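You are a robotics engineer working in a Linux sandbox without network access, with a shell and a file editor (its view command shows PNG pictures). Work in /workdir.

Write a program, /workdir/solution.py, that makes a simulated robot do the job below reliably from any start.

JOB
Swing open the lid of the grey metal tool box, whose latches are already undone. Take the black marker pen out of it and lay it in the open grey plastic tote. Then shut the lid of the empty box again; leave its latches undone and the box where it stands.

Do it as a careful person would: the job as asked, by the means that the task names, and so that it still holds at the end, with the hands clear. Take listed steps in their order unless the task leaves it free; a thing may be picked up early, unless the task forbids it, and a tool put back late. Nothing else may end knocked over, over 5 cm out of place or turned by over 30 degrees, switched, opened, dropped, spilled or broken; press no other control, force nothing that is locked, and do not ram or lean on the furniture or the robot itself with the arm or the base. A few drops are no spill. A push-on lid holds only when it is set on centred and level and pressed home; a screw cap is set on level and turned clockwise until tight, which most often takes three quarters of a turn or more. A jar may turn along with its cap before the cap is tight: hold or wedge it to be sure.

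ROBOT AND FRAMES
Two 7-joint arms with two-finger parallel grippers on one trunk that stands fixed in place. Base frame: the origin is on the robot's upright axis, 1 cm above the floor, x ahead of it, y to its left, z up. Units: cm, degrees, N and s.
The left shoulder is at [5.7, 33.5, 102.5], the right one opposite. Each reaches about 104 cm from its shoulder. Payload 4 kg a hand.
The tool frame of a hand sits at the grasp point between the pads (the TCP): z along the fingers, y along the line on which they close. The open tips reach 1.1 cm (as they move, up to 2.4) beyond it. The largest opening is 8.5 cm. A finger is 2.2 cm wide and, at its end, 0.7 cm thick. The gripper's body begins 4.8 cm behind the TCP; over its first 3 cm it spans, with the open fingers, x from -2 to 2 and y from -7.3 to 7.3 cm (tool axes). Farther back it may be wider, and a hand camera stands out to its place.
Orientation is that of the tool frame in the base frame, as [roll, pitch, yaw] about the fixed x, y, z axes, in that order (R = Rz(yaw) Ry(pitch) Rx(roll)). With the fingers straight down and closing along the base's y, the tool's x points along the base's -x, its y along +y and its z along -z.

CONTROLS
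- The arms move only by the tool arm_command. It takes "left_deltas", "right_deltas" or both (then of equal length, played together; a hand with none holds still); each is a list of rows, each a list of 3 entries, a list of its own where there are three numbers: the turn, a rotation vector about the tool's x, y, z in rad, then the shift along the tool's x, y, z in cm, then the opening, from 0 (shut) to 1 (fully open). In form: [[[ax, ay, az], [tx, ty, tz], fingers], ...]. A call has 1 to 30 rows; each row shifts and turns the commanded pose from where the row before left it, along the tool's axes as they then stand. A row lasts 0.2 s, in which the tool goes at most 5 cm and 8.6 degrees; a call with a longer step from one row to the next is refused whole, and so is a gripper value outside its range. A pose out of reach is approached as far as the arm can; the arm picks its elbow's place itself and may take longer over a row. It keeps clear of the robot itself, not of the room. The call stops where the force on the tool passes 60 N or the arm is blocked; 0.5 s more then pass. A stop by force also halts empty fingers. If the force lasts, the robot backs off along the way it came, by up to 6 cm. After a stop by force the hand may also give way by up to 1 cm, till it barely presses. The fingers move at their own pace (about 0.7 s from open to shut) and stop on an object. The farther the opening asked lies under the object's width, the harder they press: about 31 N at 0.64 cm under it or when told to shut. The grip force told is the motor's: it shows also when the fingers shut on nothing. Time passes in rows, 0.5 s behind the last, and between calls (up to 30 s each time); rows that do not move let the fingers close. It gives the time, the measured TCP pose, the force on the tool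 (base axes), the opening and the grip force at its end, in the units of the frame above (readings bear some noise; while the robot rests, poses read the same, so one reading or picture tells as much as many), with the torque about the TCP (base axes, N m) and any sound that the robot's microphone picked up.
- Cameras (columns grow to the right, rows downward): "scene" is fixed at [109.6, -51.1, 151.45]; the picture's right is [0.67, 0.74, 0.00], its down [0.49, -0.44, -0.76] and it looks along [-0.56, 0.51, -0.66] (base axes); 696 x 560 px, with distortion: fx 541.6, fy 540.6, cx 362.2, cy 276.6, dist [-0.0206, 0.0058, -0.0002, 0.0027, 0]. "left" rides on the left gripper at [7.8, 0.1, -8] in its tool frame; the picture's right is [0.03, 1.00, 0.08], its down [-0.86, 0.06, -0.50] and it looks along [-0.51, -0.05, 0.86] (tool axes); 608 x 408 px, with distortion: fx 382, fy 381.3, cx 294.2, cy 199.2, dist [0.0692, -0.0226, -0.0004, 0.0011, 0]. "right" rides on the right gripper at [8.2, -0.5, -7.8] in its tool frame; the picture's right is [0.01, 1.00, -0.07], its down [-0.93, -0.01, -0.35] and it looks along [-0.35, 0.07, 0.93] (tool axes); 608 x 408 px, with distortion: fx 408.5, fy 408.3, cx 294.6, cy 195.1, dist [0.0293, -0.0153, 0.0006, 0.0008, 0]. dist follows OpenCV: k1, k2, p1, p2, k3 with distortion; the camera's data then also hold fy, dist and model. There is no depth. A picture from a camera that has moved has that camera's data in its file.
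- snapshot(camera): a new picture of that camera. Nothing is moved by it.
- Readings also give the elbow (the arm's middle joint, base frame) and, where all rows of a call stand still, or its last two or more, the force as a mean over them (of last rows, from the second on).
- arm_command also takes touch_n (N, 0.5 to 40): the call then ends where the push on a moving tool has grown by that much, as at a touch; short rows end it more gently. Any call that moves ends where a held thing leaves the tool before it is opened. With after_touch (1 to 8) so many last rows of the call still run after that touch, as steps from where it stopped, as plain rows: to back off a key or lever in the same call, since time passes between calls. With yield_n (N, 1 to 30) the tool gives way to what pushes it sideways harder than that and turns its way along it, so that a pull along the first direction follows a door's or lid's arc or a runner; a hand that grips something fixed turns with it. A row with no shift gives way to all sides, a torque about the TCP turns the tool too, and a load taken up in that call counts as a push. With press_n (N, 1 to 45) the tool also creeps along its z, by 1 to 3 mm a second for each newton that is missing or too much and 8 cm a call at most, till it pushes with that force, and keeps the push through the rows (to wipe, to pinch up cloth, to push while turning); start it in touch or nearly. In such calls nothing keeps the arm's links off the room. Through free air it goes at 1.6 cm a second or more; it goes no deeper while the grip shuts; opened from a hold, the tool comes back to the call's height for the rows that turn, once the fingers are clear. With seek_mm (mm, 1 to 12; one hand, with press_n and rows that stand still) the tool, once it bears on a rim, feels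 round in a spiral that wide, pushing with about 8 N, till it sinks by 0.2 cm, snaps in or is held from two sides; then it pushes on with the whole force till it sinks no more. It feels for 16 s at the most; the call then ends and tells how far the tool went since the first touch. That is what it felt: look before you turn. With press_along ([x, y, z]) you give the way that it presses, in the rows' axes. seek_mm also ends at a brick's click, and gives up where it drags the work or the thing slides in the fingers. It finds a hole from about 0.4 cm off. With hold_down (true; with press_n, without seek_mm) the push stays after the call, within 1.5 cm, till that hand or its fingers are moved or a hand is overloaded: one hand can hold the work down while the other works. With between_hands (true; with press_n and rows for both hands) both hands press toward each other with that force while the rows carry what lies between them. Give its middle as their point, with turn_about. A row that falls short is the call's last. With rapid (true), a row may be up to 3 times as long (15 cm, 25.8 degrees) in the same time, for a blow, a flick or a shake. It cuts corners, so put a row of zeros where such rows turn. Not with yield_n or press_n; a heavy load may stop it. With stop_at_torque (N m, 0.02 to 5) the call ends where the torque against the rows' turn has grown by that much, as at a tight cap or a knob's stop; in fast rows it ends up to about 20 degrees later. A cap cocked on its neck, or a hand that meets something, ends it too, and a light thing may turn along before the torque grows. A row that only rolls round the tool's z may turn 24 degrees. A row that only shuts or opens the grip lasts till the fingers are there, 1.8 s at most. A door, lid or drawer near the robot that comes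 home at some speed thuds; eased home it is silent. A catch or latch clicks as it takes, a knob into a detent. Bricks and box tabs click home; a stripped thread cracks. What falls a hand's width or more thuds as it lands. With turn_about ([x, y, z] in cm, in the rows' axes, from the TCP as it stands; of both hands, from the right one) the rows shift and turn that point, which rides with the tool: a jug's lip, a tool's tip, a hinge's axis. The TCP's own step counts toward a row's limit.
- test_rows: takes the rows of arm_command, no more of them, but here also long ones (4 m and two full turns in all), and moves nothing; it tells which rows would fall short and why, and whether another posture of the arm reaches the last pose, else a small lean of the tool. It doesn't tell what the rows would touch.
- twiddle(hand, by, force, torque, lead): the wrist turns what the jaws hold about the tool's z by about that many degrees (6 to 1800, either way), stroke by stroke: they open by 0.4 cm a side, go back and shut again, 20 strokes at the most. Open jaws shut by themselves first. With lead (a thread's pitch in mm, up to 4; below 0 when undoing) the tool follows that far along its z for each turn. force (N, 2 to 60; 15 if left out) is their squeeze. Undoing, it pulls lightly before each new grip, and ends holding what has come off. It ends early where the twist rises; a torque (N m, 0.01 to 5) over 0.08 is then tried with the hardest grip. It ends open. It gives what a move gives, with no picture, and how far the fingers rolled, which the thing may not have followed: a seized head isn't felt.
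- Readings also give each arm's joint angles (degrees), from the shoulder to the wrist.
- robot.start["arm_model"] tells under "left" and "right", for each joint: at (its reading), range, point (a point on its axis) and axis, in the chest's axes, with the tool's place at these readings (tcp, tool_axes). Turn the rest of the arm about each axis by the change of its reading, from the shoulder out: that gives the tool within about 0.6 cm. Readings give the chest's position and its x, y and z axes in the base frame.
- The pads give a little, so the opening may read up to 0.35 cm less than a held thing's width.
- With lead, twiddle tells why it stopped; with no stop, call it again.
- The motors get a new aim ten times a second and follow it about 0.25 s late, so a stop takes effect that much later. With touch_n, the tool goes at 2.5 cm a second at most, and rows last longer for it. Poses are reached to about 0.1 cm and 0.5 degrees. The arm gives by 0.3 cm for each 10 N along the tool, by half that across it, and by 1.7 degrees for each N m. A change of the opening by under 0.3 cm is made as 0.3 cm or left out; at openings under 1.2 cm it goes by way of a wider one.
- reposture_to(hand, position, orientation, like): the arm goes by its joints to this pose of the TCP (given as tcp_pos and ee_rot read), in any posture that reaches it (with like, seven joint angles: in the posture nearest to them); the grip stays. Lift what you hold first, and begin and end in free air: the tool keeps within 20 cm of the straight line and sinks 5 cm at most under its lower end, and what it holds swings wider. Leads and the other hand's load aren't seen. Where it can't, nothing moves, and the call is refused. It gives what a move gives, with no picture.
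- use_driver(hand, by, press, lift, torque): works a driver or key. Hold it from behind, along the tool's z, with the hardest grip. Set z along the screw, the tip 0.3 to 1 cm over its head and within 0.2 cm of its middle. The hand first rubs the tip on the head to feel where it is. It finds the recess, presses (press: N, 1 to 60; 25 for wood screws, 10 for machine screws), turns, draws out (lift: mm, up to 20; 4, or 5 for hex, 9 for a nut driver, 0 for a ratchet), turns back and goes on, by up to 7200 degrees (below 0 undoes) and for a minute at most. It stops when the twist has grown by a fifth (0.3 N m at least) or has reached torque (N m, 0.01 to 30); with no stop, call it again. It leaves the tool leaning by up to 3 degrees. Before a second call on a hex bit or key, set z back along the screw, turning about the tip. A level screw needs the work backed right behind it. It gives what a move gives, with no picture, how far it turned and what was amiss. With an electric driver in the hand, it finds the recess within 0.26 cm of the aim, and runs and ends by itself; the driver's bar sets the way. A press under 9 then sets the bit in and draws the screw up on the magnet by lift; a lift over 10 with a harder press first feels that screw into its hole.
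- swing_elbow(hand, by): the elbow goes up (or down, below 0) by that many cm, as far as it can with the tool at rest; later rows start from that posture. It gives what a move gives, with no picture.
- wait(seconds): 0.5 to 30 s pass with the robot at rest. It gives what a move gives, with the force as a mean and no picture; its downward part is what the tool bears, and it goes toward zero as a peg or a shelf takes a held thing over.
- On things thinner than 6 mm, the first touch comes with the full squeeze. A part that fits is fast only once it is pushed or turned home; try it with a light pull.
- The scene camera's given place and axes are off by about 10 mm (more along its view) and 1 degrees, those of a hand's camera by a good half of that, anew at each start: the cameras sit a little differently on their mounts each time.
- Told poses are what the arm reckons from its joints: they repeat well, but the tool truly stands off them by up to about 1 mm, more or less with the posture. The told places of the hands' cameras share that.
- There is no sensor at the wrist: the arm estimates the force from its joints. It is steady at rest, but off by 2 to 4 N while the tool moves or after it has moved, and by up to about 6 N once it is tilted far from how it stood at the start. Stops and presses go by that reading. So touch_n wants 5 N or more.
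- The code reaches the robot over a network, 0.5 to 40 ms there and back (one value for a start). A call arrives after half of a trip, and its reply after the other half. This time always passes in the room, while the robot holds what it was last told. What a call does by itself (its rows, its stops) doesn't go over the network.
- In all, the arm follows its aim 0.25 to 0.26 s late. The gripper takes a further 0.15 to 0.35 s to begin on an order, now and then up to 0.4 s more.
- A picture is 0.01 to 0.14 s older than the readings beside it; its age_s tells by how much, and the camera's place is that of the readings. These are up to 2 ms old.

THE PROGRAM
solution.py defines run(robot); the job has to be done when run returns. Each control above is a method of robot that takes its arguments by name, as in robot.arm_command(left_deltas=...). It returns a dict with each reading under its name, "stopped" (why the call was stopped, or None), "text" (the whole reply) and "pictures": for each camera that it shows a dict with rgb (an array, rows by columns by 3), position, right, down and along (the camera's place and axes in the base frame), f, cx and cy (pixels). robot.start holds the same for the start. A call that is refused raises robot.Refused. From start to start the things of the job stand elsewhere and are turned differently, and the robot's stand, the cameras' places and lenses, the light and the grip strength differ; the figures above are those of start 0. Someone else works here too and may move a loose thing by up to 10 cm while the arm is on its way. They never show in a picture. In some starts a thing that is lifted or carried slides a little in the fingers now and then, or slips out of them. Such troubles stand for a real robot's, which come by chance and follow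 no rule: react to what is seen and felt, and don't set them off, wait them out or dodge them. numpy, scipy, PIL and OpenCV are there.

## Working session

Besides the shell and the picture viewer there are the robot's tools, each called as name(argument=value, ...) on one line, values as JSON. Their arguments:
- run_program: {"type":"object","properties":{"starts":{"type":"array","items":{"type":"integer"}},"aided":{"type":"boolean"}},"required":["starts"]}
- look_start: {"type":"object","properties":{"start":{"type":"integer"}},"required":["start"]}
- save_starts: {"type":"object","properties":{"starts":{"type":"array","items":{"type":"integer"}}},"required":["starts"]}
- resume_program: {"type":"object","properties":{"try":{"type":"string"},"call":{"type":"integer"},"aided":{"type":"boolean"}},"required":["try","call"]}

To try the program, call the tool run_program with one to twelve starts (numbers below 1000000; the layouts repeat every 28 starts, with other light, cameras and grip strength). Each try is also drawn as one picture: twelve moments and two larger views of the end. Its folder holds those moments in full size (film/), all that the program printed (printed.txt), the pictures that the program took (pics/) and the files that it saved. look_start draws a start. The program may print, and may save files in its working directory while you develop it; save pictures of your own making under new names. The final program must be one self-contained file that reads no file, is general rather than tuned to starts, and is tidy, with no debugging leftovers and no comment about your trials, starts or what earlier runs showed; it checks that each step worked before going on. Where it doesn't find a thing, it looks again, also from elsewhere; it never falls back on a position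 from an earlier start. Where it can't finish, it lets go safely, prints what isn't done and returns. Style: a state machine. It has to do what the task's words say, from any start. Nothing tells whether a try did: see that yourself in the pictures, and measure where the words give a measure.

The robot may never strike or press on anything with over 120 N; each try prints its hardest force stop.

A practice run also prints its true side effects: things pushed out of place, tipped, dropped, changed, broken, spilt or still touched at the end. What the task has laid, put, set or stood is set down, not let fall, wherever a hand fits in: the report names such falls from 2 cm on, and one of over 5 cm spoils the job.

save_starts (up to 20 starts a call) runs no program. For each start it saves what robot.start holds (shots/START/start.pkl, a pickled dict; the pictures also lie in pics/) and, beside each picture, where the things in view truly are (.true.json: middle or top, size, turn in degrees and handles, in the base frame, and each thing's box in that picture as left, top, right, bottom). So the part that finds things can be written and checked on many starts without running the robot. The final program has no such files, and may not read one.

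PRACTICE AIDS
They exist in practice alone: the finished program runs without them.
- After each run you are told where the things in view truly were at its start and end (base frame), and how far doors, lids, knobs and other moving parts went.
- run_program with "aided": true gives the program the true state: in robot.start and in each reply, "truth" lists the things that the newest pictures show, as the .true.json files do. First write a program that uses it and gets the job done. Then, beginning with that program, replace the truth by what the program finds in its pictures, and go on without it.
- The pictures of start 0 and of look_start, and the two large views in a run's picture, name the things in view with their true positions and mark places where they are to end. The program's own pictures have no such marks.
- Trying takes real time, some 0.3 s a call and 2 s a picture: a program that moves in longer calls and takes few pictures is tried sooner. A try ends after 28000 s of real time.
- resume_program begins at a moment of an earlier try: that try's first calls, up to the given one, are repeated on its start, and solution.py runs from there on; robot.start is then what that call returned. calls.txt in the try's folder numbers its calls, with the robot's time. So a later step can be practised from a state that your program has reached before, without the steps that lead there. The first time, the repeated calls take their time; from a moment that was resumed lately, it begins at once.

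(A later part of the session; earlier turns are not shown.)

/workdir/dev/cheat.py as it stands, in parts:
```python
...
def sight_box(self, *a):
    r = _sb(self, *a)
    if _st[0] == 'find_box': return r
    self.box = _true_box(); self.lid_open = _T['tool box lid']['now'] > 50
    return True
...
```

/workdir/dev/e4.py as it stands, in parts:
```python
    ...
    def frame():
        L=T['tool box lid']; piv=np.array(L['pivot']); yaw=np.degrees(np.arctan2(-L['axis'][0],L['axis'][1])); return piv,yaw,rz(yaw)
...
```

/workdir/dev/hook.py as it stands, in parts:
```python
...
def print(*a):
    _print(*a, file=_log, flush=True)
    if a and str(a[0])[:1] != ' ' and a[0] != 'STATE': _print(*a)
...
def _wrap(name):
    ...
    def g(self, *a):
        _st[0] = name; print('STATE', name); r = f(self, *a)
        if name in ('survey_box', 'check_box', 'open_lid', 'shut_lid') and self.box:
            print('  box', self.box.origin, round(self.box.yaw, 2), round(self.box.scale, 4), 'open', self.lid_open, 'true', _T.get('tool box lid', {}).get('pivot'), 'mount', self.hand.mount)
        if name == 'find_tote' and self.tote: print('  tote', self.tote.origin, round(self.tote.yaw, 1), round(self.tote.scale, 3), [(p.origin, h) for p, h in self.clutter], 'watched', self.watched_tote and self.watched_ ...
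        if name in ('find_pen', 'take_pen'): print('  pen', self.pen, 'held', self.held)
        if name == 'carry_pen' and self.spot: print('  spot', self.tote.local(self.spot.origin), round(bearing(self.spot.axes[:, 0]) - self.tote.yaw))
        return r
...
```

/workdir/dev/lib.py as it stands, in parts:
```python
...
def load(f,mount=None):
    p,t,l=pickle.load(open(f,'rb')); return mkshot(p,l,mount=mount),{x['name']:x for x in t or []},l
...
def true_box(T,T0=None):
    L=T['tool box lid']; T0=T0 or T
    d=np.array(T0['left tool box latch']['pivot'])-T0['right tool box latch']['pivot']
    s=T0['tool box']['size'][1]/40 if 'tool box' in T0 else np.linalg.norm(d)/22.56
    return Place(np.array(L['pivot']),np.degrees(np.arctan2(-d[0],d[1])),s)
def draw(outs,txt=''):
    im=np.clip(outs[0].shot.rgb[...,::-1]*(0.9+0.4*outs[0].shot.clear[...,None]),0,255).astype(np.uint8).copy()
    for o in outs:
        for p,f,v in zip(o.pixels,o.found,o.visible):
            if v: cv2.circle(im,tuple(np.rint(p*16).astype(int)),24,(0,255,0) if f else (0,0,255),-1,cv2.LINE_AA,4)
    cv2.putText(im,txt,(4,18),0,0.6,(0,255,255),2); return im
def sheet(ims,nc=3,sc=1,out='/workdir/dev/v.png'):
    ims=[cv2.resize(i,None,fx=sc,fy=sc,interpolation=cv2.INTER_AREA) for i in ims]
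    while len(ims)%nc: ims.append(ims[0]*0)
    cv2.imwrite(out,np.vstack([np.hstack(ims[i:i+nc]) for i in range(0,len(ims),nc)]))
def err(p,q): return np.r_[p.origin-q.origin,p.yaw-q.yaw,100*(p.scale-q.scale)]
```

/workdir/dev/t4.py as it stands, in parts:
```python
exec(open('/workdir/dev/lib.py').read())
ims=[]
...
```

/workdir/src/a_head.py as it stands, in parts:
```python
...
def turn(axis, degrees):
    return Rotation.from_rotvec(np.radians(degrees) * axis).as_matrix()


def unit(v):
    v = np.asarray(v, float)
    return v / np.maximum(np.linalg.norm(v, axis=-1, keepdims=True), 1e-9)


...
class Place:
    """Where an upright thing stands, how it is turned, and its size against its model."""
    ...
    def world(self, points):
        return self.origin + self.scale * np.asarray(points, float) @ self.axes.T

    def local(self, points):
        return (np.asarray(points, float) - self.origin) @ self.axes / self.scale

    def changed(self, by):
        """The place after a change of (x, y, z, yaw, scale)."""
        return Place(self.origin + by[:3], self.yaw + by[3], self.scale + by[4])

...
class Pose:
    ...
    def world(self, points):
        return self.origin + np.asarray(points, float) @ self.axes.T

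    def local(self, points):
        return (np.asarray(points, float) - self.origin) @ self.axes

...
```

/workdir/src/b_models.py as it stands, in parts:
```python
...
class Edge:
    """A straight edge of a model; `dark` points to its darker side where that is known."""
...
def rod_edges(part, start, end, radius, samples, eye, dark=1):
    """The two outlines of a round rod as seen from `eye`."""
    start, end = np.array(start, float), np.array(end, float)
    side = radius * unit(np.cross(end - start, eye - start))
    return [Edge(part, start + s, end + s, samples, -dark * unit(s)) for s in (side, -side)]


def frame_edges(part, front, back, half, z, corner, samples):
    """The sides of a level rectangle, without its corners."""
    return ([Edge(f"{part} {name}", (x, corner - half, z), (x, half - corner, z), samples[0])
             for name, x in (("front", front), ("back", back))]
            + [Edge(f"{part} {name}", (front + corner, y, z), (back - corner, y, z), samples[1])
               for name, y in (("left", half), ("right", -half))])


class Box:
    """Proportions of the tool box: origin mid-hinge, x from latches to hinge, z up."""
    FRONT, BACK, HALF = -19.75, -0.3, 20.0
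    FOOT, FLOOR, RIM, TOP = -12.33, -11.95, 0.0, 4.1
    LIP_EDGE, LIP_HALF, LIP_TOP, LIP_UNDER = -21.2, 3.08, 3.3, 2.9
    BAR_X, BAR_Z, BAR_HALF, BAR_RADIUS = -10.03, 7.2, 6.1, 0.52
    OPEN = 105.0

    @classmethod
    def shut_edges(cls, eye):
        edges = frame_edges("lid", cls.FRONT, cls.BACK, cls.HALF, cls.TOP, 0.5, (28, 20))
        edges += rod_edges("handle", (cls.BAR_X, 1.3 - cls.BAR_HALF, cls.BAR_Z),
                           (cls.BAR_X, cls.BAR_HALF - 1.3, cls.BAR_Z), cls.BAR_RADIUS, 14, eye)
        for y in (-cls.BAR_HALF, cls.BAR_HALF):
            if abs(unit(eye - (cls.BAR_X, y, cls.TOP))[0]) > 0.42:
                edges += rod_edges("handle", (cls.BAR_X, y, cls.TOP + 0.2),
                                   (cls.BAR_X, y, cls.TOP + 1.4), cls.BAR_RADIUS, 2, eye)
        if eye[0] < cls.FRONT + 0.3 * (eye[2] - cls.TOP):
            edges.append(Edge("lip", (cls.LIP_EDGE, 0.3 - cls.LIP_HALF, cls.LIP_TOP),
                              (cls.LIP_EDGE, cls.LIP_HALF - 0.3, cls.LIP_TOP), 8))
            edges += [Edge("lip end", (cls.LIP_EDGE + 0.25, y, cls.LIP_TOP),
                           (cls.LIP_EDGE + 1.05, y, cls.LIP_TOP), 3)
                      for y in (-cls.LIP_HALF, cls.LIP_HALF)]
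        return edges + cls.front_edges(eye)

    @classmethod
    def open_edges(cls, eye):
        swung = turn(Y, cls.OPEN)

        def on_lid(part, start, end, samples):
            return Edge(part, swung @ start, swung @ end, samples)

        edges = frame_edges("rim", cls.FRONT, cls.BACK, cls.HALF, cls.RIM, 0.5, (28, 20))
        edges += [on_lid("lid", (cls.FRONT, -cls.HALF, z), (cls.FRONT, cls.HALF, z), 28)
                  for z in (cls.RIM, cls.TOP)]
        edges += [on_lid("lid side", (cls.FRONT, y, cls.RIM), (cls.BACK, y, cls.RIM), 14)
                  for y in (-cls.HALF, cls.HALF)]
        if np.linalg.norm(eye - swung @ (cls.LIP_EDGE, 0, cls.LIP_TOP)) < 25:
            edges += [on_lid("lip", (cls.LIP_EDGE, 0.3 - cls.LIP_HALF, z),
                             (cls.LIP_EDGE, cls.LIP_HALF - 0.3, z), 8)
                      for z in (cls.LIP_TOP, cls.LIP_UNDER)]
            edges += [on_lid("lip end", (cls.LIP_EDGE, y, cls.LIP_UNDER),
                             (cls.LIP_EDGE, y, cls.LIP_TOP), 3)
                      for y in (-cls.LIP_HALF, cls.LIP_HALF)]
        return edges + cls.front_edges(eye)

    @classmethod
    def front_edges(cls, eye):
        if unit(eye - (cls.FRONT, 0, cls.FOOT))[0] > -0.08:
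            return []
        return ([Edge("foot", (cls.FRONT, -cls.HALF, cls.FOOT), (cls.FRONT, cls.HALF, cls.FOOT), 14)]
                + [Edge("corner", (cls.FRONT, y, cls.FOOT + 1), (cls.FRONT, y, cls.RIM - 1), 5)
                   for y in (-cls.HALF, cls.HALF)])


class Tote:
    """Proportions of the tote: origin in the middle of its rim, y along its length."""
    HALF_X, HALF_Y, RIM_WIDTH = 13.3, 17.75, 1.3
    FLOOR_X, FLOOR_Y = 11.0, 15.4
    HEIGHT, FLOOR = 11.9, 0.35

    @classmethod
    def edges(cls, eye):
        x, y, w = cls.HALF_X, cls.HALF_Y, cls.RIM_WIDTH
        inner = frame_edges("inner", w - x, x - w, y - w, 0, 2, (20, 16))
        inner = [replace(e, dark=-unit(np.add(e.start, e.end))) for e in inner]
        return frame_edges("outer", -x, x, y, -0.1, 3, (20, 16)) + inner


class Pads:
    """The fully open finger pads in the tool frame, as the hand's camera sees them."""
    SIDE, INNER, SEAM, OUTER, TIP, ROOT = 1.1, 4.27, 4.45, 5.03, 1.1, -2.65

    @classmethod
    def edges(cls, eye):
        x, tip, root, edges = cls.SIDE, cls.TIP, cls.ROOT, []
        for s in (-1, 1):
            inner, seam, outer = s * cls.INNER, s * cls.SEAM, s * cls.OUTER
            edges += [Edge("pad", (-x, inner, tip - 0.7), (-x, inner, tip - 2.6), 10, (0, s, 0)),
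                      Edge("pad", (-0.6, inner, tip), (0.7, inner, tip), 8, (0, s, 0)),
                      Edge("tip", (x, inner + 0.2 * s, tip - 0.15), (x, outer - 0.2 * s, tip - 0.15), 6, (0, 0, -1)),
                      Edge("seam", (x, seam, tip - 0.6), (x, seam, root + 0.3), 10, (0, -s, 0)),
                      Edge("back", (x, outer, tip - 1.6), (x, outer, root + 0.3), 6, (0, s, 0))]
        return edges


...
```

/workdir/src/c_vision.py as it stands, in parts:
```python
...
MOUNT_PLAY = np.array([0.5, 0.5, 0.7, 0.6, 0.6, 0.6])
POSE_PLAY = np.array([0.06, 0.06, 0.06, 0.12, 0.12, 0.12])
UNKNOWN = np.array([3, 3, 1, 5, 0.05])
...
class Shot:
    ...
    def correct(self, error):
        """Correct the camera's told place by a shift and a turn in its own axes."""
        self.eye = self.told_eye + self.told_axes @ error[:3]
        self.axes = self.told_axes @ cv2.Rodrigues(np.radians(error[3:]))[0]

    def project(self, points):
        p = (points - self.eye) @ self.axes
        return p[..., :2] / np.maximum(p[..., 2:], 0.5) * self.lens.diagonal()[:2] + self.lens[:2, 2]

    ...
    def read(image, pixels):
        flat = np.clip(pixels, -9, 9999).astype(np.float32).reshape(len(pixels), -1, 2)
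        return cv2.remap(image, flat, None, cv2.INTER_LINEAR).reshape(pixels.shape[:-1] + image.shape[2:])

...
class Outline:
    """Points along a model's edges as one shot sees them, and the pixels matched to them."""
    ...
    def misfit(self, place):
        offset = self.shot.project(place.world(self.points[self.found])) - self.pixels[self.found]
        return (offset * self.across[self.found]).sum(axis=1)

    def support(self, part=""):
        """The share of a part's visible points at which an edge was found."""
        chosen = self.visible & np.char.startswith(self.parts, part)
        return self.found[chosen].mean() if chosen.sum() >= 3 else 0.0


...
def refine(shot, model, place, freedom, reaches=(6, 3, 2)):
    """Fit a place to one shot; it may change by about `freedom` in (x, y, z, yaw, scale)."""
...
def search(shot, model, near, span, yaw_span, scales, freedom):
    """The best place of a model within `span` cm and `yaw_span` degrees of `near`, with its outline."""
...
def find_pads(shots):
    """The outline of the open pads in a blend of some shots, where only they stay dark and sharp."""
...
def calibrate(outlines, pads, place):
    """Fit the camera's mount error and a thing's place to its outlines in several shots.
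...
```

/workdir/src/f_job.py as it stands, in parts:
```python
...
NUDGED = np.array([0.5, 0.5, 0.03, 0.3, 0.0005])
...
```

View /workdir/dev/v.png

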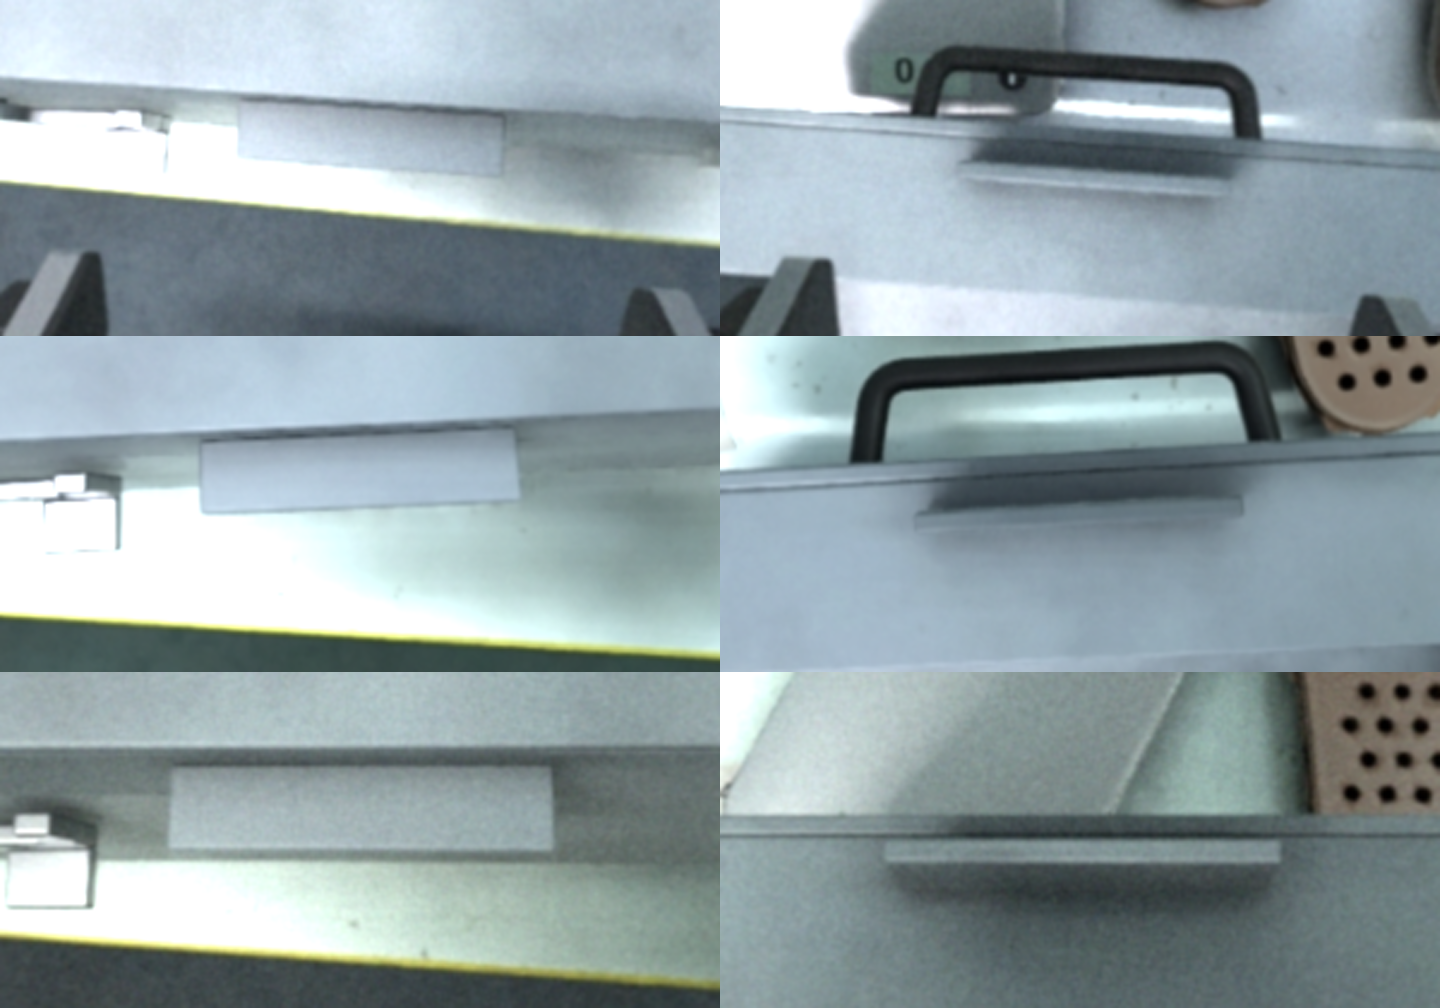

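```bash
cd /workdir && python3 - <<'EOF'
s=open('src/b_models.py').read()
a=s.index('class Box:'); b=s.index('class Tote:')
new='''class Box:
    """Proportions of the tool box: origin mid-hinge, x from latches to hinge, z up."""
    FRONT, BACK, HALF = -19.75, -0.3, 20.0
    FOOT, FLOOR, RIM, TOP = -12.33, -11.95, 0.0, 4.1
    LIP_EDGE, LIP_HALF, LIP_TOP, LIP_UNDER = -21.2, 3.08, 3.3, 3.0
    BAR_X, BAR_Z, BAR_HALF, BAR_RADIUS = -10.03, 7.2, 6.1, 0.52
    OPEN = 105.0

    @classmethod
    def shut_edges(cls, eye):
        edges = frame_edges("lid", cls.FRONT, cls.BACK, cls.HALF, cls.TOP, 0.5, (28, 20)) + cls.bar_edges(eye)
        for y in (-cls.BAR_HALF, cls.BAR_HALF):
            if abs(unit(eye - (cls.BAR_X, y, cls.TOP))[0]) > 0.42:
                edges += rod_edges("handle", (cls.BAR_X, y, cls.TOP + 0.2),
                                   (cls.BAR_X, y, cls.TOP + 1.4), cls.BAR_RADIUS, 2, eye)
        if eye[0] < cls.FRONT + 0.3 * (eye[2] - cls.TOP):
            edges.append(Edge("lip", (cls.LIP_EDGE, 0.3 - cls.LIP_HALF, cls.LIP_TOP),
                              (cls.LIP_EDGE, cls.LIP_HALF - 0.3, cls.LIP_TOP), 8))
            edges += [Edge("lip end", (cls.LIP_EDGE + 0.25, y, cls.LIP_TOP),
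                           (cls.LIP_EDGE + 1.05, y, cls.LIP_TOP), 3)
                      for y in (-cls.LIP_HALF, cls.LIP_HALF)]
        return edges + cls.front_edges(eye)

    @classmethod
    def open_edges(cls, eye):
        swung = turn(Y, cls.OPEN)
        lid = [Edge(e.part, swung @ e.start, swung @ e.end, e.samples, swung @ e.dark)
               for e in cls.raised_lid_edges(eye @ swung)]
        return frame_edges("rim", cls.FRONT, cls.BACK, cls.HALF, cls.RIM, 0.5, (28, 20)) + lid + cls.front_edges(eye)

    @classmethod
    def raised_lid_edges(cls, eye):
        """The lid as seen from before its front, in its own frame."""
        edges = [Edge("lid", (cls.FRONT, -cls.HALF, z), (cls.FRONT, cls.HALF, z), 28) for z in (cls.RIM, cls.TOP)]
        if eye[2] < cls.RIM - 2:
            edges += [Edge("lid side", (cls.FRONT, y, cls.RIM), (cls.BACK, y, cls.RIM), 14)
                      for y in (-cls.HALF, cls.HALF)]
        if np.interp(cls.FRONT, (eye[0], cls.BAR_X), (eye[2], cls.BAR_Z)) > cls.TOP + cls.BAR_RADIUS:
            edges += cls.bar_edges(eye)
        if np.linalg.norm(eye - (cls.LIP_EDGE, 0, cls.LIP_TOP)) < 25:
            for side, z in ((1, cls.LIP_TOP), (-1, cls.LIP_UNDER)):
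                y = side * cls.LIP_HALF
                edges += [Edge("lip", (cls.LIP_EDGE, -0.9 * y, z), (cls.LIP_EDGE, 0.9 * y, z), 8, side * Z),
                          Edge("lip end", (cls.LIP_EDGE, y, cls.LIP_UNDER), (cls.LIP_EDGE, y, cls.LIP_TOP), 3, side * Y)]
        return edges

    @classmethod
    def bar_edges(cls, eye):
        return rod_edges("handle", (cls.BAR_X, 1.3 - cls.BAR_HALF, cls.BAR_Z),
                         (cls.BAR_X, cls.BAR_HALF - 1.3, cls.BAR_Z), cls.BAR_RADIUS, 14, eye)

    @classmethod
    def front_edges(cls, eye):
        if unit(eye - (cls.FRONT, 0, cls.FOOT))[0] > -0.08:
            return []
        return ([Edge("foot", (cls.FRONT, -cls.HALF, cls.FOOT), (cls.FRONT, cls.HALF, cls.FOOT), 14)]
                + [Edge("corner", (cls.FRONT, y, cls.FOOT + 1), (cls.FRONT, y, cls.RIM - 1), 5)
                   for y in (-cls.HALF, cls.HALF)])


'''
s=s[:a]+new+s[b:]
s=s.replace("SIDE, INNER, SEAM, OUTER, TIP, ROOT = 1.1, 4.27, 4.45, 5.03, 1.1, -2.65","SIDE, INNER, SEAM, OUTER, TIP, NOSE, ROOT = 1.1, 4.27, 4.45, 5.03, 1.1, 0.95, -2.65").replace("tip - 0.15","cls.NOSE")
open('src/b_models.py','w').write(s)
EOF
cat > dev/ba.py <<'EOF'
exec(open('/workdir/dev/lib.py').read())
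G=[(Box,k) for k in 'FRONT BACK HALF FOOT RIM TOP LIP_EDGE LIP_HALF LIP_TOP LIP_UNDER BAR_X BAR_Z BAR_HALF BAR_RADIUS'.split()]+[(Pads,k) for k in 'SIDE INNER SEAM OUTER TIP NOSE'.split()]
g0=np.array([getattr(c,k) for c,k in G]); g=g0.copy()
def setg(g):
    for (c,k),v in zip(G,g): setattr(c,k,float(v))
FS=float(sys.argv[1])
class Run:
    def __init__(s,d):
        s.d=d; s.items=[]
        for f in sorted(glob.glob(d+'/p*_l.pkl')):
            if not any(k in f for k in('find_box','survey','check_box','find_pen','shut_lid')): continue
            sh,T,l=load(f); s.items.append([sh,true_box(T) if 'tool box' in T else None,Box.open_edges if T['tool box lid']['now']>50 else Box.shut_edges,f[len(d)+5:-6]])
            if l['mount'] is not None: m=l['mount']
        s.items=[i for i in s.items if i[1]][:11]
        s.v=np.zeros(10+9*len(s.items)); s.v[:6]=m/MOUNT_PLAY
        s.pads=find_pads([i[0] for i in s.items[:4]]); s.K=s.pads.shot.lens.copy()
    def place(s,v,k): 
        w=v[10+9*k:19+9*k]; sh=s.items[k][0]; sh.correct(v[:6]*MOUNT_PLAY+w[:6]*POSE_PLAY); sh.lens=s.K*(1+np.diag([1,1,0])*v[9]*FS)
        return s.items[k][1].changed(np.array([w[6]*.03,w[7]*.03,v[6]*.05,w[8]*.1+v[8]*.15,v[7]*.0008]))
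    def match(s,r):
        s.o=[]; s.eyes=[]
        for k,(sh,p,m,_) in enumerate(s.items):
            p=s.place(s.v,k); s.o.append(Outline(sh,m,p).match(r)); s.eyes.append(p.local(sh.eye))
        s.pads.shot.correct(s.v[:6]*MOUNT_PLAY); s.pads=Outline(s.pads.shot,Pads.edges,s.pads.shot.hand).match(max(r,3)) if r<4 else s.pads
    def repoint(s):
        pts=lambda E:np.concatenate([np.linspace(e.start,e.end,2*e.samples+1)[1::2] for e in E])
        for o,i,e in zip(s.o,s.items,s.eyes):
            q=pts(i[2](e))
            if len(q)==len(o.points): o.points=q
        s.pads.points=pts(Pads.edges(0))
    def res(s,v):
        r=[o.misfit(s.place(v,k)) for k,o in enumerate(s.o)]; s.pads.shot.correct(v[:6]*MOUNT_PLAY); s.pads.shot.lens=s.K*(1+np.diag([1,1,0])*v[9]*FS)
        return np.concatenate(r+[s.pads.misfit(s.pads.shot.hand)])
R=[Run(d) for d in sys.argv[2:]]
for it,reach in enumerate((7,5,3,3,2,2,2)):
    H=np.eye(len(g))/.5**2; b=(g0-g)/.5**2; keep=[]
    for r in R:
        setg(g); r.match(reach); r0=r.res(r.v); w=1/np.sqrt(1+(r0/(reach/3))**2)/.6
        A=np.array([(r.res(r.v+1e-3*e)-r0)/1e-3*w for e in np.eye(len(r.v))]).T; B=[]
        for e in np.eye(len(g)): setg(g+1e-3*e); r.repoint(); B.append((r.res(r.v)-r0)/1e-3*w)
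        setg(g); r.repoint(); B=np.array(B).T
        Ai=np.linalg.inv(A.T@A+np.eye(len(r.v))); ba=-A.T@(r0*w)-r.v; C=A.T@B
        H+=B.T@B-C.T@Ai@C; b+=-B.T@(r0*w)-C.T@Ai@ba; keep.append((Ai,ba,C))
    dg=np.linalg.solve(H,b); g=g+dg
    for r,(Ai,ba,C) in zip(R,keep): r.v=r.v+Ai@(ba-C@dg)
setg(g); print({k:round(float(v),3) for (c,k),v in zip(G,g)})
from collections import defaultdict
P=defaultdict(list)
for r in R:
    r.match(2.5); r0=r.res(r.v); print(r.d,r.v[:6]*MOUNT_PLAY,r.v[6:10],'slips',r.v[10:].reshape(-1,9).std(0)[:6],round(r0.std(),2))
    for k,o in enumerate(r.o+[r.pads]):
        pl=r.place(r.v,k) if k<len(r.o) else o.shot.hand; m=o.misfit(pl)*np.where(o.sign==0,1,o.sign)[o.found]
        for p in set(o.parts[o.visible].tolist()):
            x=m[o.parts[o.found]==p]; P[(r.items[k][2].__name__[:4]+('N' if np.linalg.norm(o.shot.eye-pl.world([-20,0,3]))<25 or r.items[k][3]=='shut_lid' else '') if k<len(r.o) else 'pad',p)].append((x.mean() if len(x) else np.nan,np.sqrt((x**2).mean()) if len(x) else np.nan,len(x)/(o.visible&(o.parts==p)).sum()))
for k in sorted(P): print(k,len(P[k]),np.nanmean(P[k],0),round(min(x[2] for x in P[k]),2))
pickle.dump({r.d:r.v[:6]*MOUNT_PLAY for r in R},open('dev/mounts.pkl','wb'))
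sheet([draw([r.pads])[180:] for r in R[:8]],2)
EOF
time python3 dev/ba.py 0.005 runs/009_* 2>&1 | grep -v Warn
```

```text
{'FRONT': -19.687, 'BACK': -0.311, 'HALF': 19.912, 'FOOT': -12.555, 'RIM': 0.107, 'TOP': 4.209, 'LIP_EDGE': -21.153, 'LIP_HALF': 3.038, 'LIP_TOP': 3.149, 'LIP_UNDER': 2.771, 'BAR_X': -9.995, 'BAR_Z': 7.338, 'BAR_HALF': 6.044, 'BAR_RADIUS': 0.487, 'SIDE': 1.118, 'INNER': 4.318, 'SEAM': 4.463, 'OUTER': 4.977, 'TIP': 1.215, 'NOSE': 0.895}
runs/009_start10 [-0.48 -0.03  0.03 -0.25 -0.32 -0.38] [-0.53 -0.02  0.16 -0.8 ] slips [0.29 0.48 1.3  0.94 0.29 0.16] 0.6
runs/009_start11 [ 0.24 -0.1  -0.13  0.4   0.55  0.27] [1.05 0.49 0.41 0.68] slips [0.31 0.64 1.31 0.99 0.61 0.95] 0.6
runs/009_start12 [ 0.13 -0.5   1.5  -0.56 -0.74  0.36] [-0.41  1.03  0.9  -1.51] slips [0.29 0.53 1.63 0.44 0.27 0.32] 0.72
runs/009_start2 [-0.49 -0.31  0.9   0.24 -0.23 -0.06] [-1.05 -1.34 -0.15  0.22] slips [0.21 0.26 1.11 1.25 0.5  0.26] 0.55
runs/009_start24 [ 0.68  0.02  0.05  0.03  0.15 -0.32] [-0.48 -0.31 -0.71  0.35] slips [0.35 0.79 0.75 1.44 0.19 0.24] 0.65
runs/009_start3 [-0.49 -0.22 -0.71 -0.59 -0.8   0.21] [ 0.94 -0.36 -0.71 -1.46] slips [0.45 0.44 2.11 0.91 0.43 0.61] 0.59
runs/009_start4 [-0.09 -0.8  -0.04  0.12  0.44  0.35] [-1.06  0.63  0.57 -1.12] slips [0.27 1.01 1.82 0.65 0.63 0.41] 0.57
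runs/009_start5 [ 0.28 -0.29  0.02 -0.6  -0.18 -0.24] [-0.48  0.2  -0.87 -0.63] slips [0.18 0.7  2.48 0.67 0.49 0.83] 0.62
runs/009_start6 [-0.46  0.09  0.23  0.07  0.57 -0.44] [-1.19 -0.57 -0.01  0.27] slips [0.32 0.48 0.71 1.18 0.25 0.46] 0.62
runs/009_start7 [ 0.33  0.38 -0.05  0.36 -0.24 -0.34] [-0.98 -0.52 -0.5  -0.05] slips [0.29 0.63 0.76 1.37 0.32 0.7 ] 0.6
runs/009_start8 [-0.41 -0.13  1.1  -0.36  0.17  0.2 ] [ 0.74  1.01 -0.12 -1.77] slips [0.31 0.88 1.2  0.88 0.29 0.45] 0.62
runs/009_start9 [ 0.39 -0.25  0.25  0.04  0.5  -0.15] [ 0.09  0.    0.02 -0.39] slips [0.56 0.4  0.78 0.96 0.48 0.55] 0.58
('open', 'lid') 3 [-0.02  0.18  1.  ] 1.0
('open', 'lid side') 41 [0.04 0.87 0.99] 0.88
('open', 'rim back') 41 [-0.11  0.94  0.95] 0.71
('open', 'rim front') 41 [-0.38  1.09  0.92] 0.33
('open', 'rim left') 41 [-0.07  0.41  1.  ] 1.0
('open', 'rim right') 42 [0.15 0.47 1.  ] 0.92
('openN', 'handle') 7 [0.01 0.25 1.  ] 1.0
('openN', 'lid') 11 [-0.    0.8   0.97] 0.88
('openN', 'lip') 11 [0.06 0.38 0.95] 0.56
('openN', 'lip end') 11 [0.2  0.42 0.64] 0.0
('openN', 'rim back') 11 [-0.17  0.5   0.45] 0.0
('openN', 'rim front') 1 [0.15 0.18 1.  ] 1.0
('pad', 'back') 12 [-0.06  0.15  1.  ] 1.0
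('pad', 'pad') 12 [0.1  0.33 0.97] 0.7
('pad', 'seam') 12 [0.03 0.16 1.  ] 1.0
('pad', 'tip') 12 [0.35 0.86 0.85] 0.33
('shut', 'corner') 7 [-0.    0.25  1.  ] 1.0
('shut', 'foot') 12 [0.04 0.38 1.  ] 1.0
('shut', 'handle') 55 [-0.    0.17  0.99] 0.96
('shut', 'lid back') 55 [-0.07  0.44  0.98] 0.83
('shut', 'lid front') 55 [0.09 0.46 1.  ] 0.93
('shut', 'lid left') 48 [0.03 0.16 1.  ] 0.9
('shut', 'lid right') 43 [-0.06  0.24  1.  ] 0.95
('shut', 'lip') 55 [-0.08  0.31  0.99] 0.75
('shut', 'lip end') 55 [0.21 0.59 0.98] 0.33
('shutN', 'corner') 3 [0.35 0.68 1.  ] 1.0
('shutN', 'foot') 3 [0.05 0.47 0.98] 0.93
('shutN', 'handle') 7 [-0.11  1.23  0.92] 0.5
('shutN', 'lid front') 12 [-0.21  0.35  1.  ] 0.94
('shutN', 'lip') 12 [0.15 0.68 1.  ] 1.0
('shutN', 'lip end') 12 [0.02 0.5  1.  ] 1.0
real	0m13.077s
user	0m22.391s
sys	0m0.768s
```

```bash
cd /workdir && sed -i "s/'slips',r.v\[10:\].reshape(-1,9).std(0)\[:6\],round(r0.std(),2))/r.items[0][1].scale,'z',r.v[10:].reshape(-1,9)[:,2].round(1),round(r0.std(),2))/" dev/ba.py && sed -i 's/print(r.d,r.v\[:6\]\*MOUNT_PLAY/print(r.d[14:],r.v[:3]*MOUNT_PLAY[:3]/' dev/ba.py && python3 dev/ba.py 0.03 runs/009_* 2>&1 | head -13;  python3 dev/ba.py 0.00001 runs/009_* 2>&1 | head -13
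```

```text
{'FRONT': -19.689, 'BACK': -0.301, 'HALF': 19.925, 'FOOT': -12.632, 'RIM': 0.117, 'TOP': 4.214, 'LIP_EDGE': -21.156, 'LIP_HALF': 3.038, 'LIP_TOP': 3.155, 'LIP_UNDER': 2.777, 'BAR_X': -9.991, 'BAR_Z': 7.342, 'BAR_HALF': 6.05, 'BAR_RADIUS': 0.487, 'SIDE': 1.088, 'INNER': 4.298, 'SEAM': 4.475, 'OUTER': 5.166, 'TIP': 1.168, 'NOSE': 1.183}
10 [-0.47 -0.01  0.03] [-0.46  0.26 -0.22 -0.17] 1.0375 z [ 1.8  1.2  0.4  0.6 -0.2 -1.4 -1.4 -1.5 -1.3  1.8] 0.62
11 [ 0.23 -0.19  0.15] [-0.48 -0.96  0.17 -0.04] 0.99 z [ 1.6  1.  -0.3  1.2 -0.6 -1.8 -1.  -1.4 -1.   1.6] 0.61
12 [ 0.12 -0.59  1.42] [ 0.17  0.77 -1.66 -0.23] 0.93 z [ 3.2  2.   1.2  2.1  0.1 -1.9 -1.6 -1.2 -0.1 -1.3 -1.8] 0.76
2 [-0.49 -0.34  0.92] [-0.84 -1.36 -1.16 -0.02] 1.0325 z [ 0.8  0.4  0.5  0.5 -0.9 -2.  -1.5 -1.2  0.8  1.3] 0.54
24 [0.67 0.01 0.11] [-0.42 -0.28  0.07 -0.02] 1.0550000000000002 z [ 0.4 -1.  -0.4 -0.1  0.3  0.7  0.5 -1.4  0.7] 0.65
3 [-0.49 -0.2  -0.69] [ 1.08 -0.08 -0.54 -0.3 ] 0.9724999999999999 z [ 1.3  1.9  2.5 -0.2 -2.2 -2.6 -2.4 -0.4  3.3] 0.61
4 [-0.08 -0.78 -0.03] [-0.99  0.91  0.19 -0.24] 0.9125 z [ 3.6  1.8  1.2  2.  -0.3 -1.6 -2.  -0.9 -1.  -1.2 -1.9] 0.58
5 [ 0.28 -0.27  0.03] [-0.57  0.27 -0.74 -0.14] 0.93 z [ 3.6  1.9  1.6  1.9 -0.8 -3.3 -3.5 -2.6 -1.7  2.6] 0.61
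6 [-0.47  0.11  0.23] [-1.05 -0.5   0.01  0.01] 1.0375 z [-0.3 -1.2 -0.2 -0.6  0.5  0.   0.3  0.5 -1.1  1.1] 0.63
7 [ 0.32  0.39 -0.04] [-1.02 -0.36 -0.16 -0.05] 1.0125 z [ 0.6  0.2 -1.   0.1 -1.4 -0.4  0.9 -0.1 -0.5  0.9] 0.64
8 [-0.41 -0.11  1.11] [ 1.05  1.38 -0.43 -0.36] 0.9724999999999999 z [ 2.2  1.2  0.6  0.4  0.  -1.7 -0.9 -0.6 -1.1 -0.1  1.9] 0.63
9 [ 0.41 -0.24  0.27] [ 0.17  0.17 -0.69 -0.12] 0.9824999999999999 z [ 1.4 -0.8  0.8 -0.4 -0.2 -0.8 -0.3  0.1  1. ] 0.58
{'FRONT': -19.687, 'BACK': -0.329, 'HALF': 19.894, 'FOOT': -12.498, 'RIM': 0.089, 'TOP': 4.195, 'LIP_EDGE': -21.148, 'LIP_HALF': 3.038, 'LIP_TOP': 3.137, 'LIP_UNDER': 2.758, 'BAR_X': -10.0, 'BAR_Z': 7.32, 'BAR_HALF': 6.042, 'BAR_RADIUS': 0.486, 'SIDE': 1.087, 'INNER': 4.3, 'SEAM': 4.481, 'OUTER': 5.194, 'TIP': 1.141, 'NOSE': 1.222}
10 [-0.47 -0.   -0.06] [-0.73 -0.11 -0.04 -0.01] 1.0375 z [ 1.5  1.4  0.4  0.8  0.  -1.6 -1.7 -1.7 -1.2  1.7] 0.61
11 [ 0.23 -0.2   0.11] [ 0.3  -0.34  0.12  0.  ] 0.99 z [ 1.7  1.  -0.3  1.3 -0.6 -1.5 -0.8 -1.2 -1.1  1.7] 0.62
12 [ 0.13 -0.61  1.33] [-0.88  0.03 -1.13 -0.01] 0.93 z [ 2.6  2.3  1.3  2.4 -1.3 -1.9 -1.7 -1.4 -0.1 -1.2 -1.8] 0.71
2 [-0.49 -0.32  0.88] [ 0.19 -0.52 -0.98  0.01] 1.0325 z [ 1.   0.6  0.6  0.6 -1.1 -1.6 -1.2 -0.9  0.4  1.5] 0.53
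24 [0.67 0.02 0.06] [ 0.64  0.53 -0.19  0.01] 1.0550000000000002 z [ 0.6 -0.9 -0.2 -0.2  0.7  1.   0.9 -1.8  1. ] 0.62
3 [-0.5  -0.19 -0.85] [ 0.16 -0.99 -0.52 -0.02] 0.9724999999999999 z [ 1.5  1.8  2.5  0.4 -2.6 -3.1 -2.9 -0.5  2.7] 0.6
4 [-0.08 -0.79 -0.14] [-1.46  0.07 -0.18 -0.01] 0.9125 z [ 2.9  1.9  1.   2.2  0.8 -1.9 -2.2 -1.2 -1.3 -1.5 -1.8] 0.59
5 [ 0.28 -0.27 -0.05] [-0.5   0.25 -0.7  -0.  ] 0.93 z [ 3.3  2.   1.8  2.1 -0.8 -3.4 -3.5 -2.6 -1.8  2.6] 0.63
6 [-0.46  0.12  0.21] [ 0.25  0.53 -0.13  0.01] 1.0375 z [-0.  -1.2 -0.  -0.4  0.2  0.4  0.7  0.9 -1.2  1.4] 0.63
7 [ 0.32  0.4  -0.09] [-0.24  0.34 -0.17  0.01] 1.0125 z [ 0.8  0.3 -0.9  0.3 -1.4 -0.   1.1  0.2 -1.2  1. ] 0.62
8 [-0.41 -0.09  0.96] [-0.82 -0.12 -0.42 -0.02] 0.9724999999999999 z [ 1.3  1.4  1.   0.6  0.5 -2.3 -1.5 -1.2 -1.8  0.   1.6] 0.63
9 [ 0.41 -0.24  0.2 ] [ 0.33  0.26 -0.65 -0.  ] 0.9824999999999999 z [ 1.6 -0.7  0.7 -0.5 -0.1 -0.8 -0.2 -0.1  1. ] 0.58
```

View /workdir/dev/v.png

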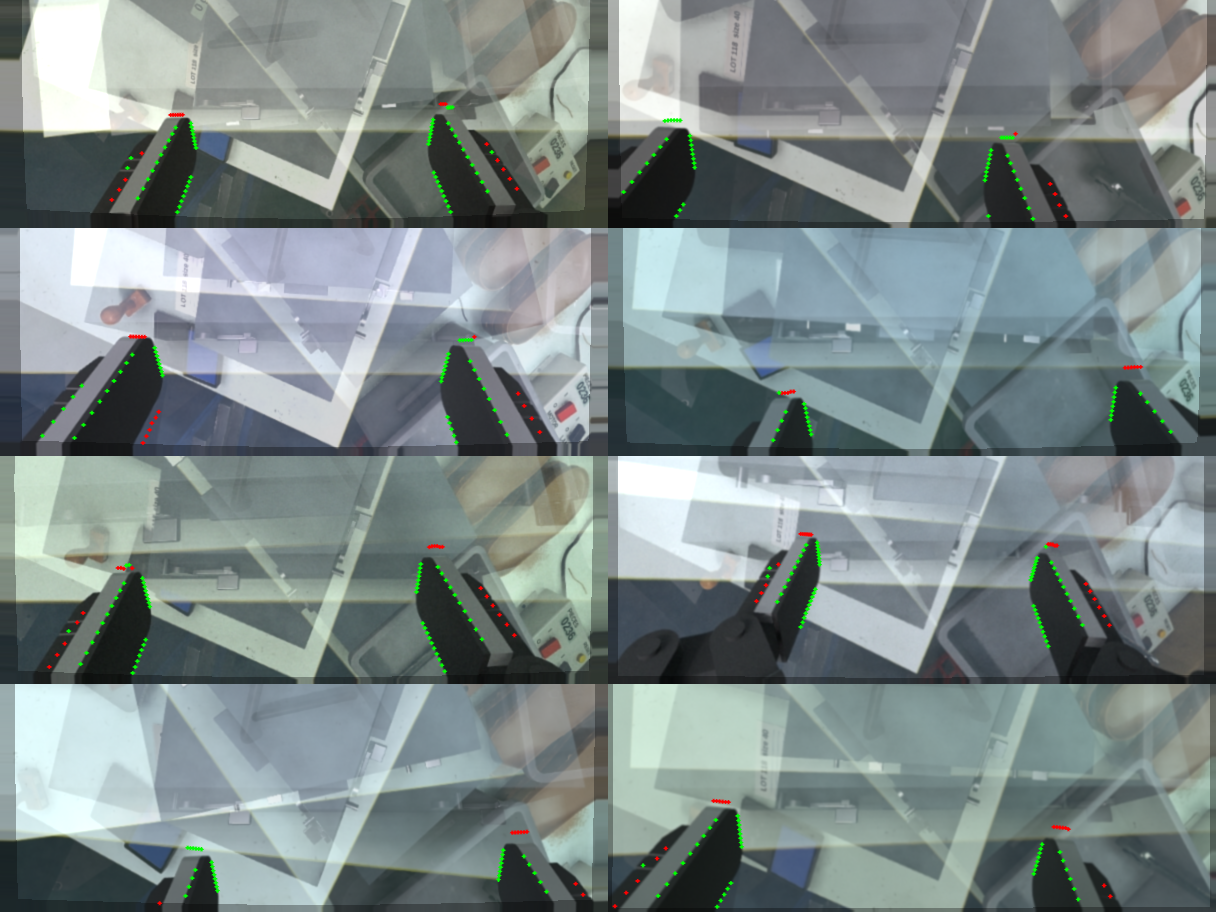

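```bash
cd /workdir && python3 - <<'EOF'
s=open('src/b_models.py').read()
s=s.replace("= -19.75, -0.3, 20.0","= -19.69, -0.31, 19.92").replace("= -12.33, -11.95, 0.0, 4.1","= -12.4, -11.95, 0.1, 4.2").replace("= -21.2, 3.08, 3.3, 3.0","= -21.15, 3.04, 3.14, 2.77").replace("= -10.03, 7.2, 6.1, 0.52","= -10.0, 7.33, 6.04, 0.49")
s=s.replace("= 1.1, 4.27, 4.45, 5.03, 1.1, 0.95, -2.65","= 1.1, 4.3, 4.47, 4.97, 1.14, 0.7, -2.65")
open('src/b_models.py','w').write(s)
s=open('dev/ba.py').read()
s=s.replace("('find_box','survey','check_box','find_pen','shut_lid')): continue","('find_box','survey','shut_lid')): continue")
open('dev/ba.py','w').write(s)
EOF
python3 dev/ba.py 0.00001 runs/009_* 2>&1 | grep -v "^('shut"
```

```text
{'FRONT': -19.716, 'BACK': -0.209, 'HALF': 20.035, 'FOOT': -12.444, 'RIM': 0.042, 'TOP': 4.097, 'LIP_EDGE': -21.178, 'LIP_HALF': 3.059, 'LIP_TOP': 3.04, 'LIP_UNDER': 2.662, 'BAR_X': -9.961, 'BAR_Z': 7.233, 'BAR_HALF': 6.08, 'BAR_RADIUS': 0.489, 'SIDE': 1.107, 'INNER': 4.285, 'SEAM': 4.432, 'OUTER': 4.942, 'TIP': 1.019, 'NOSE': 0.684}
10 [-0.47  0.09 -0.12] [-0.75 -0.3   0.27 -0.  ] 1.0375 z [-0.4  0.4  0.1 -0.1  0.3 -0.9] 0.42
11 [ 0.29 -0.07  0.02] [ 0.31 -0.31 -0.8   0.  ] 0.99 z [ 0.   0.  -0.5  0.8  0.6 -0.6] 0.42
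12 [ 0.12 -0.36  1.32] [-0.69  0.64  0.9   0.  ] 0.93 z [-0.4  0.9  0.4  0.4 -1.5] 0.34
2 [-0.51 -0.25  0.82] [-0.3  -0.5  -0.48 -0.  ] 1.0325 z [-0.5  0.2  0.5  0.1 -0.3 -0.5] 0.47
24 [0.66 0.12 0.01] [-0.16 -0.18  0.36 -0.  ] 1.0550000000000002 z [ 0.2 -0.4 -0.2  0.6 -0. ] 0.38
3 [-0.55 -0.08 -0.88] [0.75 0.16 0.28 0.01] 0.9724999999999999 z [-0.5  0.9  0.3  0.5 -0.2] 0.38
4 [-0.06 -0.64 -0.21] [0.25 0.44 0.25 0.  ] 0.9125 z [-0.6  0.2  1.3  0.1  0.4 -0.6] 0.44
5 [ 0.28 -0.15 -0.12] [ 0.28  0.76 -0.75  0.01] 0.93 z [ 0.3  0.7  1.1  0.6 -0.9 -0.9] 0.41
6 [-0.46  0.2   0.16] [-1.54 -0.48 -0.16 -0.  ] 1.0375 z [-0.4 -0.6  0.5  0.3 -0.4 -1.2] 0.44
7 [ 0.31  0.51 -0.15] [-0.89 -0.37 -0.65 -0.  ] 1.0125 z [-0.2  0.1 -1.   0.3 -0.5  0.5] 0.42
8 [-0.39  0.04  0.88] [-0.56 -0.15  0.12  0.  ] 0.9724999999999999 z [-0.1  0.6  0.5 -0.  -0.3 -1. ] 0.44
9 [ 0.42 -0.08  0.11] [0.49 0.52 0.24 0.01] 0.9824999999999999 z [ 0.8 -0.9  0.7 -0.3  0.9] 0.51
('openN', 'handle') 7 [0.03 0.23 1.  ] 1.0
('openN', 'lid') 11 [-0.01  0.68  0.98] 0.93
('openN', 'lip') 11 [0.06 0.38 0.95] 0.56
('openN', 'lip end') 11 [-0.28  0.38  0.67] 0.0
('openN', 'rim back') 11 [0.01 0.79 0.38] 0.0
('openN', 'rim front') 1 [0.09 0.12 1.  ] 1.0
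('pad', 'back') 12 [-0.01  0.1   1.  ] 1.0
('pad', 'pad') 12 [0.01 0.16 1.  ] 1.0
('pad', 'seam') 12 [0.01 0.1  1.  ] 1.0
('pad', 'tip') 12 [0.08 0.75 0.84] 0.33
```

```bash
cd /workdir && python3 - <<'EOF'
s=open('src/b_models.py').read()
s=s.replace("= -19.69, -0.31, 19.92","= -19.72, -0.21, 20.03").replace("= -12.4, -11.95, 0.1, 4.2","= -12.38, -11.95, 0.04, 4.1").replace("= -21.15, 3.04, 3.14, 2.77","= -21.18, 3.06, 3.04, 2.66").replace("= -10.0, 7.33, 6.04, 0.49","= -9.96, 7.23, 6.08, 0.49")
s=s.replace("TIP, NOSE, ROOT = 1.1, 4.3, 4.47, 4.97, 1.14, 0.7, -2.65","TIP, ROOT = 1.107, 4.285, 4.432, 4.942, 1.02, -2.65")
s=''.join(l for l in s.splitlines(True) if 'cls.NOSE' not in l)
open('src/b_models.py','w').write(s)
EOF
cp dev/mounts.pkl dev/mounts009.pkl
cat > dev/t5.py <<'EOF'
exec(open('/workdir/dev/lib.py').read())
# online survey accuracy
for d in sys.argv[1:]:
    F=sorted(glob.glob(d+'/p*find_box*pkl'))[:1]+sorted(glob.glob(d+'/p*survey*pkl'))[:4]
    S=[load(f) for f in F]; tb=true_box(S[3][1]); t=time.time()
    p,o=search(S[0][0],Box.shut_edges,Place(np.array([70,22,88.4])),22,36,np.arange(.86,1.15,.04),UNKNOWN); outs=[]
    for s in S[1:4]: outs.append(search(s[0],Box.shut_edges,p,4,3,p.scale*np.array([.97,1,1.03]),UNKNOWN)[1])
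    pads=find_pads([o.shot for o in outs]); p1,m,e=calibrate(outs,pads,p)
    s=load(F[4],m)[0]; q=refine(s,Box.shut_edges,p1,NUDGED,(9,5,3)); o=Outline(s,Box.shut_edges,q).match(3)
    p2,m,e=calibrate(outs+[o],pads,q); lip=np.array([-21,0,2.85])
    print(d[14:],err(p1,tb),err(p2,tb),'lip',p2.world(lip)-tb.world(lip),round(e,1),round(pads.support(),2),round(time.time()-t,1))
EOF
python3 dev/t5.py runs/009_* runs/008_*
python3 - <<'EOF'
exec(open('/workdir/dev/lib.py').read())
M=pickle.load(open('dev/mounts009.pkl','rb')); ims=[]
for s in (3,7,12):
    d=f'runs/009_start{s}'; sh,T,l=load(sorted(glob.glob(d+'/p*find_pen*'))[0],M[d]); b=true_box(T)
    for c in ((-19.72,8,0),(-14,20,0),(-0.2,20,0),(-0.2,-20,0)):
        px=sh.project(b.world(c)).astype(int); k=8
        im=cv2.resize(np.clip(sh.rgb[...,::-1]*1.4,0,255).astype(np.uint8),None,fx=k,fy=k,interpolation=cv2.INTER_CUBIC)
        for p in Outline(sh,Box.open_edges,b).pixels: cv2.circle(im,tuple(((p+.5)*k).astype(int)),2,(0,0,255),-1)
        im=cv2.copyMakeBorder(im,200,200,200,200,0); ims.append(im[px[1]*k+80:px[1]*k+320,px[0]*k+50:px[0]*k+350])
sheet(ims,4)
EOF
```

```text
10 [ 0.03  0.03 -0.11  0.03  0.19] [ 0.01  0.03 -0.09  0.02  0.13] lip [-0.02  0.02 -0.09] 0.4 1.0 1.5
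11 [-0.06  0.1   0.15  0.04 -0.44] [-0.07  0.08  0.17  0.04 -0.49] lip [0.04 0.06 0.16] 0.7 1.0 1.5
12 [ 0.04 -0.04 -0.14  0.17  0.42] [ 0.19 -0.03 -0.39  0.14  1.11] lip [-0.05 -0.07 -0.36] 0.5 1.0 1.5
2 [ 0.2  -0.06 -0.24 -0.23  0.66] [ 0.14 -0.06 -0.15 -0.23  0.38] lip [ 0.06  0.03 -0.14] 0.5 1.0 1.6
24 [-0.04  0.03  0.02 -0.03 -0.18] [-0.08 -0.    0.09 -0.02 -0.37] lip [-0.    0.02  0.08] 0.8 1.0 1.6
3 [ 0.14 -0.2  -0.09 -0.06  0.47] [ 0.14 -0.17 -0.03 -0.09  0.35] lip [ 0.06 -0.15 -0.02] 0.8 1.0 1.6
4 [-0.02 -0.09  0.02 -0.18  0.1 ] [ 0.05 -0.06 -0.07 -0.2   0.37] lip [-0.04 -0.01 -0.06] 1.3 1.0 1.7
5 [ 0.1  -0.02 -0.14 -0.14  0.6 ] [ 0.2  -0.02 -0.29 -0.15  0.99] lip [-0.01  0.04 -0.26] 0.5 1.0 1.6
6 [-0.05  0.15 -0.14 -0.11  0.08] [-0.02  0.12 -0.17 -0.1   0.16] lip [-0.06  0.15 -0.16] 0.8 1.0 1.9
7 [-0.15  0.08  0.16 -0.16 -0.7 ] [-0.06  0.05  0.   -0.15 -0.29] lip [ 0.01  0.1  -0.  ] 0.9 1.0 1.7
8 [ 0.11 -0.   -0.24  0.02  0.61] [ 0.1  -0.   -0.15  0.02  0.4 ] lip [ 0.02 -0.01 -0.14] 0.9 1.0 1.5
9 [ 0.04  0.27  0.01  0.22 -0.02] [ 0.13  0.24 -0.12  0.24  0.35] lip [ 0.04  0.17 -0.11] 0.9 1.0 1.6
0 [ 0.06  0.05 -0.17  0.07  0.54] [ 0.11  0.04 -0.22  0.07  0.68] lip [-0.04  0.01 -0.2 ] 0.9 1.0 1.7
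1 [ 0.21 -0.08 -0.2  -0.42  0.48] [ 0.24 -0.11 -0.26 -0.41  0.63] lip [ 0.12  0.05 -0.24] 0.8 1.0 1.6
```

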